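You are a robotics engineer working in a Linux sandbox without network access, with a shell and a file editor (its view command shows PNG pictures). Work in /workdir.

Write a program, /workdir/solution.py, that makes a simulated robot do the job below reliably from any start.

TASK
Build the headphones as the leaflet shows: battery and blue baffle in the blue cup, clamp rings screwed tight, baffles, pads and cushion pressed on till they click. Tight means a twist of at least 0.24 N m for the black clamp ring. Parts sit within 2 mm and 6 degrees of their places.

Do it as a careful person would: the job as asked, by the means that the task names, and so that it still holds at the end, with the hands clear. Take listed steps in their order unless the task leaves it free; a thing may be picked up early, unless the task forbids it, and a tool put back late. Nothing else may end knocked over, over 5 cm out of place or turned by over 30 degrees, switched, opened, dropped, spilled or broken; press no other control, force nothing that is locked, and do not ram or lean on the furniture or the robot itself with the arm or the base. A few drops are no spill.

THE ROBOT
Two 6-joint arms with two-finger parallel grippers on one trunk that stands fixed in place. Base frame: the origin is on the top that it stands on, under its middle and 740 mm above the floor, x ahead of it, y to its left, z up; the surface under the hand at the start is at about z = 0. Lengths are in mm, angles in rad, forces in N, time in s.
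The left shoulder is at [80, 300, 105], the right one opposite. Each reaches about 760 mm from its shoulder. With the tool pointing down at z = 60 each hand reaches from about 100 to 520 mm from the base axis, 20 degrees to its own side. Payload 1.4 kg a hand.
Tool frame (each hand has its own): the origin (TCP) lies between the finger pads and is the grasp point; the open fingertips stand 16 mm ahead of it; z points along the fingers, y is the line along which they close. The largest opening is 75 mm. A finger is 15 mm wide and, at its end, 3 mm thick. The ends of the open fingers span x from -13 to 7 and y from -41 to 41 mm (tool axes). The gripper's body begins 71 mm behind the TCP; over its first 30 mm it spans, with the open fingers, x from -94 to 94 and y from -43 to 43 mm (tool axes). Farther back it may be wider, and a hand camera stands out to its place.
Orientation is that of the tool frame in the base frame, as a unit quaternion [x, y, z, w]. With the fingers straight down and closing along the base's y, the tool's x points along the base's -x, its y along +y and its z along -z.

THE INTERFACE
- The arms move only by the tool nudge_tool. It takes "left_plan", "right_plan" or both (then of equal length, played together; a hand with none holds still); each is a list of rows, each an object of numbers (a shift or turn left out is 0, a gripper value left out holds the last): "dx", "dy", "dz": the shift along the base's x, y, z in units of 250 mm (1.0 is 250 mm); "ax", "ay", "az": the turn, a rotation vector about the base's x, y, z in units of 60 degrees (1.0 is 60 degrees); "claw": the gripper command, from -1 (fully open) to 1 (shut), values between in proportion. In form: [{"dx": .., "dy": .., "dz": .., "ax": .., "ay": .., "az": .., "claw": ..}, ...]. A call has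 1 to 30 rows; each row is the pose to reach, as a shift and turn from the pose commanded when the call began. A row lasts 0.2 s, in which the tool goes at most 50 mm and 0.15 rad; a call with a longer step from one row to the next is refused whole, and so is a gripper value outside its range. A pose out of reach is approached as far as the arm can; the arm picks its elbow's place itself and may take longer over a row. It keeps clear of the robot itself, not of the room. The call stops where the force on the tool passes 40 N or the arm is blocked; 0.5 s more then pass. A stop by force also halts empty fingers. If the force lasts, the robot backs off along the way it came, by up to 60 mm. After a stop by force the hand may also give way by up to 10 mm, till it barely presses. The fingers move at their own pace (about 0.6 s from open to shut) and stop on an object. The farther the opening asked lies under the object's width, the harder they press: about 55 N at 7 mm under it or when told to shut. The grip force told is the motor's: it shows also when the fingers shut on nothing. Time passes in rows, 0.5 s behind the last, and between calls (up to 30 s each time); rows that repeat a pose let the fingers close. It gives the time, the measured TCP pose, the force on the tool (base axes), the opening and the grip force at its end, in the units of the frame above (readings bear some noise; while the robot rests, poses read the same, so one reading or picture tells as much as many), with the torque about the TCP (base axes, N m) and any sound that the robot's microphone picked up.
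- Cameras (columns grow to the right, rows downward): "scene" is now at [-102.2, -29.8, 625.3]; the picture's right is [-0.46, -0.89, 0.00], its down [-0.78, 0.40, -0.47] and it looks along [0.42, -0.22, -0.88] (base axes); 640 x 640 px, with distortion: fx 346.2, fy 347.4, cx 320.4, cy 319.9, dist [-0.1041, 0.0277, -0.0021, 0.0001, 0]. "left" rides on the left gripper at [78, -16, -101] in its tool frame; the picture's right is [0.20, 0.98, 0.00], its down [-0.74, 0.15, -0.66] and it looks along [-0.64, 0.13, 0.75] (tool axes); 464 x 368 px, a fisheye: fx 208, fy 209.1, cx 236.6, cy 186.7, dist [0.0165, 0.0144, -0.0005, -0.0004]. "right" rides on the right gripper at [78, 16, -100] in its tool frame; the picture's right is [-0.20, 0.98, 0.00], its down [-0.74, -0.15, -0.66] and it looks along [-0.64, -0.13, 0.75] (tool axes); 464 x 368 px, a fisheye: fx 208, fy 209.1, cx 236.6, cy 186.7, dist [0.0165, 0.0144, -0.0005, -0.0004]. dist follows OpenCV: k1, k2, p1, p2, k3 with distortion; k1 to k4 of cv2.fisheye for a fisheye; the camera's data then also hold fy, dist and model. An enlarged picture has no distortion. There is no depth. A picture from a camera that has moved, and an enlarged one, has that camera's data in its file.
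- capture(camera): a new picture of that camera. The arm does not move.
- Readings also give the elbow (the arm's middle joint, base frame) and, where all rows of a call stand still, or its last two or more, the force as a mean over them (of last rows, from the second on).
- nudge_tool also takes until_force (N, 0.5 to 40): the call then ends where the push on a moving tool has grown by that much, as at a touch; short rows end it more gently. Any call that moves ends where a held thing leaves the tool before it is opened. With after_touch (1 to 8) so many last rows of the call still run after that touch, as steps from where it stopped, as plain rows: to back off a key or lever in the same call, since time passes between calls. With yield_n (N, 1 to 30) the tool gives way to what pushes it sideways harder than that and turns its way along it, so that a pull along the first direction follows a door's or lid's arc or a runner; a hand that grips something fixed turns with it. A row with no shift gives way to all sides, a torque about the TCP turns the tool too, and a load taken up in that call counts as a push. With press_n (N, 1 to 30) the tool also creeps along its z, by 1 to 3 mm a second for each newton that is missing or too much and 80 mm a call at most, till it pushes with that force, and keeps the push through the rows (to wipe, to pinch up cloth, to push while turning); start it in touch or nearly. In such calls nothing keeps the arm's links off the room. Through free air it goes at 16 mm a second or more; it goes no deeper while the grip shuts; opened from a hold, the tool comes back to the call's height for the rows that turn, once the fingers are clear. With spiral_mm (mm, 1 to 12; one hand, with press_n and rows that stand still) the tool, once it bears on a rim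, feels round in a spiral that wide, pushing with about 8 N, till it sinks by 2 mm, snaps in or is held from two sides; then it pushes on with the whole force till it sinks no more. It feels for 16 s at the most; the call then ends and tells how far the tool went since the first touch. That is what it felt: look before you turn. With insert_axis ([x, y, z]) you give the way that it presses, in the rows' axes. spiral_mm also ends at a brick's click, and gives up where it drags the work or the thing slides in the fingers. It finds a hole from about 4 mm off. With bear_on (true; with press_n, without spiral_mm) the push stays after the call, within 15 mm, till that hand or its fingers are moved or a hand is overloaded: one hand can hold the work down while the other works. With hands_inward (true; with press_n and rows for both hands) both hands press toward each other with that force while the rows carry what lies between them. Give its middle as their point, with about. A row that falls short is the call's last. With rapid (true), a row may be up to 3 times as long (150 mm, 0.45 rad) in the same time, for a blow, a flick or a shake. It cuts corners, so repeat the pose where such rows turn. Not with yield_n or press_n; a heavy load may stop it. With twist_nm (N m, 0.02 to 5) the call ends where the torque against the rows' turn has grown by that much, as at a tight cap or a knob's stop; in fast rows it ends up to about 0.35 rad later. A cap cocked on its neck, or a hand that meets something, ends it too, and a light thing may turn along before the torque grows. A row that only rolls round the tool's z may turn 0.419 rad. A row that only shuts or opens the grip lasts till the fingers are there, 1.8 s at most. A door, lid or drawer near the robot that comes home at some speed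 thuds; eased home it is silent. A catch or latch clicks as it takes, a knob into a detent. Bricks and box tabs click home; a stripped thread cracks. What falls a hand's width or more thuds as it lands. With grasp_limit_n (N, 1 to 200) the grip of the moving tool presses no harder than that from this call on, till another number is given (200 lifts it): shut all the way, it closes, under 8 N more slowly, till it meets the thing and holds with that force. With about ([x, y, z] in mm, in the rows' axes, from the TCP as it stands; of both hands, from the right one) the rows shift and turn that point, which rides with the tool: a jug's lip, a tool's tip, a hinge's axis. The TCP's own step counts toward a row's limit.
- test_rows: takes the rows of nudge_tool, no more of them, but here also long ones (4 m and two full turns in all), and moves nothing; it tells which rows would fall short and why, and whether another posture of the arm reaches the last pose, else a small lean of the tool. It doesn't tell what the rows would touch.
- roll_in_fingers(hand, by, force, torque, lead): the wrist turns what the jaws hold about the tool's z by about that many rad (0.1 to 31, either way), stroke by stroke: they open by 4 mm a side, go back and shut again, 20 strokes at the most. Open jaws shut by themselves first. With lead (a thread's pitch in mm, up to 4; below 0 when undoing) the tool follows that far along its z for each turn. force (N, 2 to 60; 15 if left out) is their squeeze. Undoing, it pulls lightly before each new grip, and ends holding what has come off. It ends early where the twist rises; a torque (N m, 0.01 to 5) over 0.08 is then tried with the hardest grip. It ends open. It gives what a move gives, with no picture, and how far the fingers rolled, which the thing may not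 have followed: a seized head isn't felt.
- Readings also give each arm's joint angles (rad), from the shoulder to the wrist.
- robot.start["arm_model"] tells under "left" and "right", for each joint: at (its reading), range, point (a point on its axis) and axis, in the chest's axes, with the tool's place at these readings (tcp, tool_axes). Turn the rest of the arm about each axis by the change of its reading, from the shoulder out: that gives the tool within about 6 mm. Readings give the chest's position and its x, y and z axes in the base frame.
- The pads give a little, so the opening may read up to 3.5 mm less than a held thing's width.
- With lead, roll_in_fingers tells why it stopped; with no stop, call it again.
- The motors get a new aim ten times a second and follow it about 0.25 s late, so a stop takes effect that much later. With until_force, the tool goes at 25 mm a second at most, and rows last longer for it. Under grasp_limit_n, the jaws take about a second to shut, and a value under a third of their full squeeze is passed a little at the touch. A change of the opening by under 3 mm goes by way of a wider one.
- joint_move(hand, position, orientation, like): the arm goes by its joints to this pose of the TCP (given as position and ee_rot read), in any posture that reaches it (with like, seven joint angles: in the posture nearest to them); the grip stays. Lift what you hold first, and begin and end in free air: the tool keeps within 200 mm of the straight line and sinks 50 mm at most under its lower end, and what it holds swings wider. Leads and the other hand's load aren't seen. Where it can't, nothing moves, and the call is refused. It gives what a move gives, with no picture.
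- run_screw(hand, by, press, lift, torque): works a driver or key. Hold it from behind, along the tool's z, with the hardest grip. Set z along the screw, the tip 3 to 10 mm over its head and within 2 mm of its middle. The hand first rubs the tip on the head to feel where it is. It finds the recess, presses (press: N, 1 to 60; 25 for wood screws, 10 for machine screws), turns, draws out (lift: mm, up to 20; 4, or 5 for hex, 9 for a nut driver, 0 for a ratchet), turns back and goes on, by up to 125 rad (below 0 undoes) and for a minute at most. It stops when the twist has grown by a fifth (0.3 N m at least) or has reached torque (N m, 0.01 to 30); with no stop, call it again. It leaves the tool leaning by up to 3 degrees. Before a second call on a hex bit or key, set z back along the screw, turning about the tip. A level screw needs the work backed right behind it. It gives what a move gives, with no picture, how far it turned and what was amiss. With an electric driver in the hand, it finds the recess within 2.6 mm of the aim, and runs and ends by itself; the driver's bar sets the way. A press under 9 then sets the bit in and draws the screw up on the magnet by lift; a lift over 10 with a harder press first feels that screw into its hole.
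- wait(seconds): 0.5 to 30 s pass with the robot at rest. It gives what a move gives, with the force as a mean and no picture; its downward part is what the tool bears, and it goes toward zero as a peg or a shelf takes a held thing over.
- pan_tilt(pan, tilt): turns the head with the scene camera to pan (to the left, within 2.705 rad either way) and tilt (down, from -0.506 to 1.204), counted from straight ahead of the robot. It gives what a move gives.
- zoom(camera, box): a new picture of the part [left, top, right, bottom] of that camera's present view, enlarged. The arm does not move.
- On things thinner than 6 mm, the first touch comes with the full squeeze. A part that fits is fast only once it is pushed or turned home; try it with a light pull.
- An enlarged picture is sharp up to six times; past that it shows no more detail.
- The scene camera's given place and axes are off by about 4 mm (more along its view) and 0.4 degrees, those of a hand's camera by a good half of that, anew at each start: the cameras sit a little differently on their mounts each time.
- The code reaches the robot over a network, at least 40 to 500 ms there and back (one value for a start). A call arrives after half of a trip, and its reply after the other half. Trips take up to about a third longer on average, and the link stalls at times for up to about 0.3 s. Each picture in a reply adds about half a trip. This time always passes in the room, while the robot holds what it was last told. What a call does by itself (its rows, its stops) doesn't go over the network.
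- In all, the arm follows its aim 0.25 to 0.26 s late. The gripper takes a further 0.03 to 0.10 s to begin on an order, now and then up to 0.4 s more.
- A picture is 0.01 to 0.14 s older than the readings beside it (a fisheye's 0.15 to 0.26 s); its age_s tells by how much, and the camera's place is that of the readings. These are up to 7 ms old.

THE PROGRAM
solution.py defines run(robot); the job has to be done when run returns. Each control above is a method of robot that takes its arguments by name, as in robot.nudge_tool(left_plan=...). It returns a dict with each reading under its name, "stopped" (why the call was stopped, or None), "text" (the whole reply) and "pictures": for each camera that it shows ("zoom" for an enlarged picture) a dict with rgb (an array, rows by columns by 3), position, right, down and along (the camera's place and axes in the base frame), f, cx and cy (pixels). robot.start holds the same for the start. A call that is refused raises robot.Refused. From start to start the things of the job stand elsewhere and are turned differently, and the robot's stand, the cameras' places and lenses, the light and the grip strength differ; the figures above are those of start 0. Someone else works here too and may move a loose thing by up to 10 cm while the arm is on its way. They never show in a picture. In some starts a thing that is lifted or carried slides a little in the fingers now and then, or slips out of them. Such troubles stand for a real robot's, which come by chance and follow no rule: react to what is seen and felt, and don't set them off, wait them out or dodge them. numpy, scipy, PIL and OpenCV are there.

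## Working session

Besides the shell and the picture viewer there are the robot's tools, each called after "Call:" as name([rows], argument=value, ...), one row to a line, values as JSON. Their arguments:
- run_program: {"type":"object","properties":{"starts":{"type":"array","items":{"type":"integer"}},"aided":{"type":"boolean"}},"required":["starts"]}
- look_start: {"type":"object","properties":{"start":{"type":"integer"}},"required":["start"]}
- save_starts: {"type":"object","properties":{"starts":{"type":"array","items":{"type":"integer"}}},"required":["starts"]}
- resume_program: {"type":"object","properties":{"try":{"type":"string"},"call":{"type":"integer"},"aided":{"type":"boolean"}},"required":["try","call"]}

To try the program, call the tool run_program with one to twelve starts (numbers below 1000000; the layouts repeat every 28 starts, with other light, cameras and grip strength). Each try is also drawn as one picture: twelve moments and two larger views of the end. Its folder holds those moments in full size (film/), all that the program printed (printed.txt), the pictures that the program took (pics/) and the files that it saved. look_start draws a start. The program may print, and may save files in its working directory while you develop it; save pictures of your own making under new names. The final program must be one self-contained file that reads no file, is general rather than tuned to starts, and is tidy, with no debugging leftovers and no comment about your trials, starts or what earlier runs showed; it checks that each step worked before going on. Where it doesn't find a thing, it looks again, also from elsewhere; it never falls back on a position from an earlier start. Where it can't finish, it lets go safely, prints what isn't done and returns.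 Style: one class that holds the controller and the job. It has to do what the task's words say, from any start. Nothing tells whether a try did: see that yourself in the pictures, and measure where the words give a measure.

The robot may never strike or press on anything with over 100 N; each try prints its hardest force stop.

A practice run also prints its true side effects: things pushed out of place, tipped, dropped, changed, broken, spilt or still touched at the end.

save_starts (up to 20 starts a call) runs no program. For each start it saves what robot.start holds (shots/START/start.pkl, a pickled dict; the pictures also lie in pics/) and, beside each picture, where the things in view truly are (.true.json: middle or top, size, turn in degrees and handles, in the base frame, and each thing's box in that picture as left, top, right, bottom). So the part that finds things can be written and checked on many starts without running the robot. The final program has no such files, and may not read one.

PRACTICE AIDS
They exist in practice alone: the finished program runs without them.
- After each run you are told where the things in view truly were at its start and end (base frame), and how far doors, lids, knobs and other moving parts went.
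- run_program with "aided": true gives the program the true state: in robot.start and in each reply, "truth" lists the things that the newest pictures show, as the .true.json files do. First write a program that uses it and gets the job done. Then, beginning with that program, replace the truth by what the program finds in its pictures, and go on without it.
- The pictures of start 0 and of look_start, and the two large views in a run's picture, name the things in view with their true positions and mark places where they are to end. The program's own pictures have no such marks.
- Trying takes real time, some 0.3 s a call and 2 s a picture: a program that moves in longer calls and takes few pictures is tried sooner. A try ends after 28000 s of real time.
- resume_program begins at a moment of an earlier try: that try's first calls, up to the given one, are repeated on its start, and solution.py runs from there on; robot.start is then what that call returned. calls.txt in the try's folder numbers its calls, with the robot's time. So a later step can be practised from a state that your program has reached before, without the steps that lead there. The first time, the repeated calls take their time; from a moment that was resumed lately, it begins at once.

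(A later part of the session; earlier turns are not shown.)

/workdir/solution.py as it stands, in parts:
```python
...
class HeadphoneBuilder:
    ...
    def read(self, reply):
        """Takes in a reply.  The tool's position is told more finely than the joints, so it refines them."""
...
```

```bash
cd /workdir && cat src/90_job.py
```

```text
    # ------------------------------------------------------------ handling

    def choose(self, name, place):
        """The part for a place: one that already lies there, else the one on that side."""
        if self.missing(name) > 0:
            self.survey(name)
        if self.missing(name) > 0:          # it is nowhere else to be seen, so it may have fallen into its place
            self.note(name, self.place_pose(place) @ KINDS[name].seat, 0)
        parts = [part for part in self.loose if part.name == name]
        if not parts:
            raise Setback(f'no {name} is to be seen')
        side = PLACES[place][1, 3]
        return max(parts, key=lambda part: (self.place_at(middle(part)) == place, middle(part)[1] * side))

    def approach(self, part, goal):
        """Brings a hand over a part.  Returns the grip to take, the part's pose as seen, and the pose at which it
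        has to be set down on its way (None if that grip takes it to its goal)."""
        for _ in range(4):
            options, stop = self.ways(part, goal)
            if not options and not part.sure:
                self.see(self.hover(self.arms, middle(part), (65, 100)), part)
                continue
            option, known = self.travel(options), part.sure
            seen = self.see(option.arm, part)
            T = part.pose @ option.hold
            if norm(change(option.pose, T) * LEVER) < 30:
                if self.strain(option.arm, T[None], option.opening, part)[0] < option.pick + 1.5:
                    return option, seen, stop
                if known:
                    self.shunned.append((option.arm, option.pose))
        raise Setback(f'no sure grip on the {part.name}')

    def grasp(self, part, option, seen):
        """Grips a part from just over it, after one more look."""
        arm, T = option.arm, seen @ option.hold
        above = carry(seen, part.kind.skin)[:, 2].max() - carry(T, TIP)[2] + 8
        self.glide(arm, backed_off(T, above), 12)
        seen = self.see(arm, part)
        if norm(change(T, seen @ option.hold) * LEVER) > 12:
            raise Setback(f'the {part.name} has moved')
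        self.glide(arm, seen @ option.hold, 4)
        self.settle(arm, seen @ option.hold)
        self.jaws(arm, 0)
        arm.part, arm.held, arm.width, part.sure = part, option.skew @ inv(self.tool(arm)) @ seen, option.width, False
        self.feel(arm)

    def lift(self, arm):
        """Lifts the part in a hand a little, and finds how it sits between the fingers."""
        kind, start = arm.part.kind, self.tool(arm)
        self.glide(arm, pose((0, 0, 22)) @ start, 7)
        if (self.tool(arm) - start)[2, 3] < 10:
            arm.part = None
            self.relax(arm)
            self.shunned.append((arm, start))
            raise Setback('the fingers have caught on something')
        self.feel(arm)
        T = self.tool(arm) @ arm.held
        view = self.look(arm, carry(T, kind.middle), kind.radius + 12)
        found = locate(view, kind, [T], 5, (1.5, 1.5, 1.5, .04, .04, .04))
        if found.score > .35:
            arm.held = inv(self.tool(arm)) @ found.pose

    def bring(self, arm, goals, rise):
        """Carries the part in a hand to rise mm over the handiest of some poses, and returns that."""
        poses = goals @ inv(arm.held)
        costs = self.strain(arm, poses, arm.width + 3, arm.part, 4) + np.arange(len(poses)) / 500
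        choice = self.travel(self.ranked(arm, poses, costs, rise))
        self.feel(arm)
        return choice.pose @ arm.held

    def let_go(self, arm):
        """Opens the fingers a little, draws them off the part and opens them fully.  A part that pops out as they
        open is pressed in again.  A finger that is under the part is drawn out low, so as not to tip it."""
        x, y, z = self.tool(arm)[:3, 1]
        under = abs(z) > .35
        for tries_left in 2, 1, 0:
            clicked = self.clicked
            self.relax(arm)
            self.jaws(arm, arm.width + (8 if under else 5))
            if self.clicked or not clicked or not tries_left:
                break
            self.jaws(arm, 0)
            self.press(arm, self.tool(arm))
        arm.part.pose, arm.part = self.tool(arm) @ arm.held, None
        if under:
            ahead = unit(np.array([x, y, 0]) * z) + self.tool(arm)[:3, 2]
            self.glide(arm, pose(unit(ahead) * -14) @ self.tool(arm), 4)
        self.glide(arm, backed_off(self.tool(arm), RISE - 2), 8)
        self.jaws(arm, 75)

    def set_down(self, arm, goals):
        """Sets the part in a hand down at the handiest of some poses, feeling for what bears it."""
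        kind = arm.part.kind
        goal = self.bring(arm, pose((0, 0, 1.5)) @ goals, 15)
        self.check_hold(arm, self.look(arm, carry(self.tool(arm) @ arm.held, kind.middle), kind.radius + 12))
        T = aligned(kind, pose((0, 0, -1.5)) @ goal, self.tool(arm) @ arm.held) @ inv(arm.held)
        self.glide(arm, T, 3)
        for _ in range(4):
            self.follow(arm, self.trace(arm, [T] * 3), push=5)
            rise = carry(self.tool(arm) - T, TIP)[2]
            if abs(rise) < 1.6:
                break
            T = pose((0, 0, rise)) @ T
        self.let_go(arm)

    def put_aside(self, arm):
        """Sets the part in a hand down on a free spot of the board, as it hangs."""
        part = arm.part
        part.pose = self.tool(arm) @ arm.held
        hanging = pose(-middle(part)) @ part.pose
        self.set_down(arm, np.array([self.rest(part.kind, pose(spot) @ yaw(k * pi / 3) @ hanging)
                                     for spot in self.free_spots(part)[:80] for k in range(6)]))

    def press(self, arm, T):
        """Presses down at a tool pose, ever harder, till something clicks."""
        for force in 8, 14, 20, 26:
            if not self.clicked:
                self.follow(arm, self.trace(arm, [T] * 3), push=force)

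    def insert(self, arm, place):
        """Seats the part in a hand.  While it is seen to stay proud or aside, lifts it and allows for that drift."""
        kind, drift = arm.part.kind, np.zeros(3)
        self.bring(arm, self.place_pose(place) @ kind.seat @ symmetries(kind), kind.entry + 12)
        self.glide(arm, pose((0, 0, kind.entry + 6)) @ self.sight(arm, place, 1), 3)
        T = self.sight(arm, place, .5)
        for tolerance in 1.1, 1.2, 1.3, 1.5, 1.7:
            T = pose(-drift) @ T
            if place == 'band':             # the cushion's thick side, which hangs lower, is led by the band
                for shift in (-2, 0, 29), (-2, 0, 22), (1.5, 0, 21):
                    self.glide(arm, pose(shift) @ T, 2)
                self.wiggle(arm, T, 21, 12)
                self.glide(arm, pose((0, 0, -2)) @ T, 2)
            else:
                self.wiggle(arm, T, kind.entry + 3.5, kind.proud - 3)
            self.doubt[30:, 30:] += spread(.7, .7, .006)
            if kind.clicks:
                self.press(arm, self.tool(arm))
            if self.clicked == kind.clicks:  # it has clicked in; or a ring has caught its thread, and tugs at it
                return
            T = self.sight(arm, place, .5)
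            off = change(T @ arm.held, self.tool(arm) @ arm.held)[:3]
            if not kind.clicks and max(norm(off[:2]), off[2] - kind.proud) < tolerance + kind.proud / 3:
                return
            drift = np.clip(drift + off * [.7, .7, 0], -2.5, 2.5)
            self.glide(arm, pose((0, 0, kind.entry + 6) - drift) @ T, 3)
        raise Setback(f'the {arm.part.name} does not go into its place')

    def look_over(self, place):
        """Brings an empty hand over a place."""
        return self.hover(self.arms, carry(self.place_pose(place), OVER), (65, 110))

    def assemble(self, name, place):
        """Brings a part to its place, by way of a stopover if no one grip can, and tells how it sits there."""
        kind = KINDS[name]
        for arm in self.arms:
            if arm.part:                    # after a setback: begin anew, with a free view of the place
                self.put_aside(arm)
                self.watch(self.look_over(place), place, 1)
        for _ in range(6):
            part = self.choose(name, place)
            there = self.place_at(middle(part)) == place
            if there and (self.clicked if kind.clicks else self.examine(self.look_over(place), part, place, 1)):
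                break
            option, seen, stop = self.approach(part, self.place_pose(place) @ kind.seat)
            arm = option.arm
            self.grasp(part, option, seen)
            if there and kind.clicks and stop is None:      # it may only lack a push
                self.press(arm, self.tool(arm))
            if not (kind.clicks and self.clicked):
                self.lift(arm)
                if stop is not None:
                    self.set_down(arm, stop @ symmetries(kind))
                    self.shunned.append((None, stop))
                    continue
                self.insert(arm, place)
            self.let_go(arm)
            if self.clicked if kind.clicks else self.examine(arm, part, place, .7):
                break
        else:
            raise Setback(f'the {name} does not get to its place')
        self.drop(part)
        if place != 'band' and kind.seat[2, 3] > 20:
            self.models[place] = shape(*self.models[place].solids, *shifted(kind.model, kind.seat[:3, 3], kind.clicks))
        if kind.clicks:
            return 'clicked in'
        return f'seated within {norm(part.off[:3]):.1f} mm and {np.degrees(norm(part.off[3:])):.0f} degrees'

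    # ------------------------------------------------------------ screwing

    def ring_poses(self, arm, place):
        """Upright tool poses round the ring of a cup, 0.1 rad apart, in the order in which they screw it down."""
        ring = self.place_pose(place) @ KINDS['ring'].seat
        outward = np.arctan2(*(ring[:2, 3] - arm.chain.base)[::-1])
        grip = grip_pose(pose((0, 0, 7)), 0)
        return np.array([pose(ring[:3, 3]) @ yaw(outward - angle) @ grip for angle in np.arange(-13, 14) * .1])

    def grip_ring(self, arm, place, share):
        """Brings the open fingers to the beginning of a stroke and shuts them on the ring."""
        self.watch(arm, place, share)
        poses = self.ring_poses(arm, place)
        self.glide(arm, poses[0], 5)
        self.settle(arm, poses[0])
        self.jaws(arm, 0, 25)
        if abs(arm.opening - 53) > 4:
            raise Setback('the clamp ring is not between the fingers')
        self.follow(arm, self.trace(arm, poses[[0, 0]]), push=10)
        return poses

    def screw(self, place):
        """Runs the ring of a cup down, bearing on it so that its baffle stays clicked in, and tightens it."""
        arm = min(self.arms, key=lambda arm: norm(self.place_pose(place)[:2, 3] - arm.chain.base))
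        self.travel([Record(arm=arm, pose=self.ring_poses(arm, place)[0], rise=25, opening=64)])
        stiff = False
        for stroke in range(12):
            poses = self.grip_ring(arm, place, .7 if stroke else 1)
            if stiff:                       # the proof: a slow short turn has to meet the full twist
                turns = np.outer(np.linspace(.35, .65, 20).cumsum(), change(poses[0], poses[1]))
                path = self.trace(arm, [moved(poses[0], turn) for turn in turns])
                tight = self.follow(arm, path, push=10, twist_nm=PROOF_TWIST)
            else:
                tight = self.follow(arm, self.trace(arm, poses[1:]), push=10, twist_nm=RUN_TWIST)
            done, stiff = stiff and tight, tight
            self.doubt[30:, 30:] += spread(.7, .7, .008)
            self.press(arm, self.tool(arm))
            self.relax(arm)
            self.jaws(arm, 64)
            if done and self.clicked:
                break
            here = norm(change(poses, self.tool(arm))[:, 3:], axis=1).argmin()
            self.follow(arm, self.trace(arm, pose((0, 0, 3)) @ poses[here::-1]))
        else:
            raise Setback('a clamp ring does not get tight')
        self.glide(arm, pose((0, 0, 35)) @ self.tool(arm), 8)
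        self.anchor(arm)
        self.models[place] = shape(*self.models[place].solids, *CLAMP)
        self.watch(arm, place, 1)
        return f'tight, meets {PROOF_TWIST} N m'

    # ------------------------------------------------------------ the job

    def is_home(self, arm):
        """Whether the part in a hand has clicked in or is down in its cup, and so may not be lifted."""
        kind, T = arm.part.kind, self.tool(arm) @ arm.held
        gap = min(norm((T - self.place_pose(place) @ kind.seat)[:3, 3]) for place in TINT)
        return self.clicked if kind.clicks else gap < kind.proud + 2.5

    def recover(self):
        """After a setback: lets go of what isn't properly held, and draws low hands up."""
        for part in self.loose:
            part.sure = False
        for arm in self.arms:
            if arm.part and (abs(arm.opening + 1 - arm.width) > 5 or self.is_home(arm)):
                part, arm.part = arm.part, None
                part.pose = self.rest(part.kind, self.tool(arm) @ arm.held)
            if not arm.part and arm.opening < 70:
                self.jaws(arm, arm.opening + 8)
            x, y, z = carry(self.tool(arm), TIP) - [*arm.chain.base, 0]
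            if z < 70:                      # an arm that is stretched out can't go straight up
                self.shift(arm, (*unit(np.array([x, y])) * -15 * (np.hypot(x, y) > 430), 40))
            if arm.adrift:
                self.anchor(arm)

    def attempt(self, action, *arguments):
        """Does a step, anew after each setback.  Now and then, what was shunned gets a second chance."""
        for count in range(TRIES):
            if count % 4 == 0:
                self.shunned = []
            try:
                if count:
                    self.recover()
                return action(*arguments)
            except TROUBLES as setback:
                if count == TRIES - 1:
                    raise
                print(f'Trying anew, as {setback}.')

    def prepare(self):
        if self.board is None:
            for arm in self.arms:
                self.anchor(arm)
            self.find_frame()
        for arm in self.arms:
            if not arm.calibrated:
                self.calibrate(arm)
        self.survey(self.steps[0][0])

    def withdraw(self):
        for arm in self.arms:
            if arm.part:
                self.put_aside(arm)
        for arm in self.arms:
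            self.park(arm)

    def do_steps(self):
        while self.steps:
            name, place = self.steps[0]
            if name == 'screw':
                finding = self.attempt(self.screw, place)
            else:
                self.clicked = not KINDS[name].clicks
                finding = self.attempt(self.assemble, name, place)
            print(f'{name} ({place}): {finding}')
            self.steps.pop(0)

    def build(self):
        try:
            self.attempt(self.prepare)
            self.do_steps()
            print('The headphones are built.')
        except TROUBLES as setback:
            print(f'Gave up, as {setback}.  Not done:', ', '.join(f'{name} ({place})' for name, place in self.steps))
        try:
            self.recover()
            if self.board is not None:
                self.attempt(self.withdraw)
        except TROUBLES as setback:
            print(f'The hands are not drawn back, as {setback}.')


def run(robot):
    HeadphoneBuilder(robot).build()
```

```bash
cd /workdir && cat dev/fake.py
```

```text
"""kinematic dry run of the whole job with perfect perception"""
from lab import *
import core
LAY=pickle.load(open('/workdir/dev/layouts.pkl','rb'))
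HS=np.array([[-1,37,-4,21],[1,-39,-1,17],[-37,45,-43,24],[-38,-56,-30,9],[4,61,-53,13],[-3,-55,-53,21],[83,21,-97,7],[85,19,-135,27],[67,17,-114,27],[-31,-13,-97,52],[10,0,-70,10],[-85,0,-70,12],[-82,60,-67,18],[-75,-53,-68,26.]])
def box(P,lo,hi):
    g=np.maximum(np.array(lo)-P,P-np.array(hi)); return norm(np.maximum(g,0),axis=-1)+np.minimum(g.max(-1),0)
def body_gap(arm,Q):
    T=forward(arm.chain,Q); L=link_poses(arm.chain,Q)[1]; B=np.r_[arm.chain.base,0]
    H=HS[:,:3]*[1,-arm.side,1]; H[:6,1]-=np.sign(H[:6,1])*(75-arm.opening)/2*np.array([1,1,.5,.5,.5,.5]); P=carry(T,H); U=unit(L[:,2]-L[:,1])[:,None]; V=P-L[:,1][:,None]; s=np.clip(dot(V,U),0,260)
    P1=carry(np.array([yaw(-q[0]) for q in Q]),P-B)
    return (np.min([box(P-B,(-25.9,-98.8,-99),(25.9,98.8,59.2)),box(P1,(-36,-23.5,-99),(34.3,23.5,141)),norm(V-s[...,None]*U,axis=-1)-37.8],0)-HS[:,3]).min(1)
core.locate=lambda view,kind,g,*a:Record(pose=g[0],score=1.); core.favour=lambda view,kind,found,*a:found
class Fake(HeadphoneBuilder):
    def __init__(s,n,seed=0):
        st=pickle.load(open('/workdir/shots/%d/start.pkl'%n,'rb')); super().__init__(Record(start=st,Refused=KeyError)); F,P,miss=LAY[n]; s.n=n; s.rng=np.random.default_rng(seed*100+n)
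        s.board=pose((*F,12)); s.leaflet=s.board@LEAFLET_AT; s.make_homes(); s.notes=[]; s.nrows=0; s.worst=99; s.asks=0; s.step=''
        if seed: s.error[:30]=s.rng.multivariate_normal(np.zeros(30),s.doubt[:30,:30])*.9; s.make_homes()
        for a in s.arms: a.aim=forward(a.chain,a.q); a.adrift=False
        for k,t in P:
            K=KINDS[k]; c=np.array(t['centre']); Tt=true_pose(t)
            G=[Tt] if t['tilt']<3 else s.guesses(K,c*[1,1,0])
            if t['tilt']>=3: G=[min(G,key=lambda T:abs(np.degrees(tilt(T))-t['tilt'])+3*abs(twist(inv(Tt)@levelled(K,T))[5]))]
            if k=='cushion' and (os.environ.get('LEAN') or n==16): G=[pose(c)@yaw(np.radians(t['yaw'])+pi/2)@pose(turn=(0,float(os.environ.get('LEAN',-pi/2)),0))@pose(-K.middle)]
            s.loose.append(Record(name=k,kind=K,pose=s.rest(K,G[0]),merit=2,sure=False))
        for k in miss:
            p=Record(name=k,kind=KINDS[k],pose=pose((*F,12)),merit=2,sure=False); s.loose.append(p); s.shove(p,500)
        only=os.environ.get('ONLY')
        if only: s.steps=[x for x in s.steps if x[0] in only.split(',')]; last=max(i for i,x in enumerate(STEPS) if x in s.steps); first=min(i for i,x in enumerate(STEPS) if x in s.steps); s.loose=[p for p in s.loose if p.name in dict(STEPS[first:])]
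        for p in s.loose:
            if seed and s.rng.random()<.3: s.shove(p,100)
    def shove(s,p,r):
        for _ in range(500):
            d=s.rng.uniform(-r,r,2); c=middle(p)[:2]+d; l=c-s.board[:2,3]
            if norm(d)>r or c[0]<80 or not(-352<l[0]<238 and abs(l[1])<425) or (l[0]>165-p.kind.radius and abs(l[1])<230+p.kind.radius): continue
            T=s.rest(p.kind,pose((*d,0))@p.pose) if tilt(p.pose)>1.2 else s.guesses(p.kind,np.r_[c,0])[-1 if p.kind.symmetry==ROUND else 0]
            X=s.posts(p); room=(norm(X[:,:2]-c,axis=1)-X[:,3]).min()
            if room>p.kind.radius+8 and min(box(np.r_[c-a.chain.base,0],(-36,-100,-9),(36,100,9)) for a in s.arms)>p.kind.radius+15 and norm(c)>90: p.pose=T; return
    def call(s,c,**k): return dict(stopped=None)
    def objection(s,arm,path):
        s.asks+=1; Q=np.vstack([np.linspace(a,b,4)[1:] for a,b in zip([arm.q,*path[:-1]],path)]); g=body_gap(arm,Q); o=s.arms[arm.side>0]
        g=np.minimum(g,[nearest(s.body(arm,q),s.body(o,o.q))-55 for q in Q])
        return '' if g.min()>0 else 'no clear posture' if g[-1]<0 else 'fall short'
    def command(s,arm,Q,**k):
        Q=np.array(Q); s.nrows+=len(Q); lim=np.minimum(Q-arm.chain.limits[:,0],arm.chain.limits[:,1]-Q).min(); g=body_gap(arm,Q).min(); lw=np.min(s.leeway(arm,Q,arm.opening))
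        jump=abs(np.diff(np.vstack([arm.q,Q]),axis=0)).max()
        if lim<-.01 or g<-4 or lw<0 or jump>.35: s.notes.append('%s: %s lim %.2f body %.0f lee %.0f jump %.2f'%(s.step,'/'.join([f.name for f in traceback.extract_stack()][-5:-2]),lim,g,lw,jump))
        arm.q=Q[-1]; arm.aim=forward(arm.chain,arm.q); return 'twist_nm' in k
    def follow(s,arm,path,push=0,**k): s.clicked=s.clicked or push>7; return s.command(arm,path,**k)
    def anchor(s,arm): arm.adrift=False
    def jaws(s,arm,o,force=200): arm.opening=o if o else 53 if force==25 else s.width-1
    def grasp(s,part,o,seen): s.width=o.width; super().grasp(part,o,seen)
    def look(s,*a): return Record(blockers=[],pose=None)
    def find_fingers(s,a): return True
    def fix(s,*a): return True
    def see(s,arm,part): part.sure=True; return part.pose
    def check_hold(s,arm,v): pass
    def let_go(s,arm):
        p=arm.part; super().let_go(arm); l=nearest_lean(p.kind,p.pose)[0]
        if p.name=='cushion' and not s.place_at(middle(p)): y=p.pose[:3,1]; p.pose=s.rest(p.kind,pose(middle(p))@yaw(np.arctan2(-y[0],y[1]))@pose(turn=(0,l,0))@pose(-p.kind.middle))
        return p
    def calibrate(s,arm):
        if not os.environ.get('ONLY'): super().calibrate(arm)
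    def examine(s,*a): return True
    def survey(s,w):
        for a in s.arms: s.park(a)
    def wiggle(s,arm,T,top,bottom): s.command(arm,s.trace(arm,[pose((0,0,z))@T for z in np.linspace(top,max(bottom,0),4)]))
    def approach(s,part,goal):
        o,seen,stop=r=super().approach(part,goal); p=pitch_of(o.hold)
        if os.environ.get('ONLY') or abs(o.skew[1,2])>.1 or o.cost>14 or abs(p)>.5 and stop is None or part.name=='cushion' and o.cost>14: s.notes.append('%s %s c%.0f p%.1f t%.0f%s'%(s.step,o.arm.name[0],o.cost,p,np.degrees(tilt(part.pose)),('' if stop is None else ' STOP')+(' CANT' if abs(o.skew[1,2])>.1 else '')))
        return r
    def attempt(s,action,*a):
        s.step=' '.join(a)
        def act(*a):
            try: return action(*a)
            except Setback as e:
                if sum('SETBACK' in x and x.startswith(s.step) for x in s.notes)>2: print(s.n,'FAIL',s.board[:2,3],s.notes[-1],[(middle(p).round(),round(np.degrees(tilt(p.pose)))) for p in s.loose if p.name in s.step],file=sys.stderr); os._exit(0)
                s.notes.append('%s SETBACK %s %s'%(s.step,e,[f.name for f in traceback.extract_tb(e.__traceback__)][2:-1])); raise
        return super().attempt(act,*a)
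def pitch_of(H): return -np.arcsin(H[2,0])
if __name__=='__main__':
    import io,contextlib
    seed=int(sys.argv[1])
    for n in map(int,sys.argv[2:]):
        t=time.time(); b=Fake(n,seed)
        with contextlib.redirect_stdout(io.StringIO()): b.build()
        N=list(dict.fromkeys(b.notes)); print(n,'OK' if not b.steps else 'FAIL',b.board[:2,3],'%.0fs rows %d asks %d |'%(time.time()-t,b.nrows,b.asks),' | '.join(N),flush=True)
```

```bash
cd /workdir && sed -i 's/    def examine(s,\*a): return True/    def examine(s,arm,part,*a): part.off=np.zeros(6); return True/' dev/fake.py && sed -i 's/| sort -n | cut/| sort -n | uniq | head -60 | cut/' dev/fk && (time timeout 570 dev/fk 0 $(seq 0 27)) 2>&1
```

```text
0 OK [ 358. -235.] 40s rows 1913 asks 52 | 
1 OK [308.  65.] 26s rows 1991 asks 54 | 
2 OK [358.  65.] 36s rows 2034 asks 58 | 
3 OK [ 358. -135.] 19s rows 1897 asks 52 | 
4 OK [358.  65.] 28s rows 1801 asks 54 | 
5 OK [308. 215.] 32s rows 2022 asks 54 | 
6 OK [358.  15.] 38s rows 1850 asks 55 | 
7 OK [358. -35.] 25s rows 1794 asks 55 | 
8 OK [358. -35.] 18s rows 1701 asks 51 | 
9 OK [358. 165.] 30s rows 1870 asks 54 | 
10 OK [358. 165.] 31s rows 2071 asks 58 | 
11 OK [ 358. -235.] 34s rows 1901 asks 52 | felt blue r c14 p-0.8 t25 STOP | cushion band r c24 p0.0 t90 STOP
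12 OK [358.  65.] 42s rows 2000 asks 58 | cushion band r c11 p-0.1 t0 STOP CANT
13 OK [358.  65.] 23s rows 1635 asks 51 | cushion band r c15 p0.6 t0
14 OK [358.  65.] 41s rows 1912 asks 55 | cushion band r c18 p0.6 t42
15 OK [358. -35.] 26s rows 1808 asks 53 | 
16 OK [358. 165.] 23s rows 1923 asks 54 | driver blue l c20 p-0.9 t40 STOP CANT | cushion band r c15 p-0.0 t90 STOP
17 OK [ 308. -285.] 30s rows 1773 asks 46 | : calibrate/hover/travel lim 0.13 body 84 lee -3 jump 0.06 | cushion band r c17 p0.0 t84 STOP
18 OK [ 358. -235.] 24s rows 1863 asks 48 | cushion band r c14 p0.6 t0
19 OK [ 358. -235.] 11s rows 1690 asks 44 | 
20 OK [358. -35.] 13s rows 1718 asks 51 | 
21 OK [ 358. -135.] 53s rows 2182 asks 58 | module red r c11 p-0.5 t0 STOP CANT
22 OK [358.  65.] 48s rows 1930 asks 54 | 
23 OK [358. -35.] 26s rows 1690 asks 51 | 
24 OK [358.  65.] 45s rows 1991 asks 56 | 
25 OK [358. 165.] 22s rows 1886 asks 54 | 
26 OK [358. 165.] 29s rows 1838 asks 54 | 
27 OK [358. 165.] 13s rows 1748 asks 52 | 

real	7m8.220s
user	13m40.165s
sys	0m9.293s
```

```bash
cd /workdir && dev/mk && tail -3 solution.py && python3 -c "import ast;ast.parse(open('solution.py').read());print('ok')" && ls runs | tail -5
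```

```text
    finally:
        b.p('END cpu %.0f'%time.process_time(),b.steps[:1]); b.save(); robot.pan_tilt(pan=2.5,tilt=-.5)
def run(robot): lab_run(robot)
ok
047_start209
047_start214
047_start217
047_start245
048_start5
```

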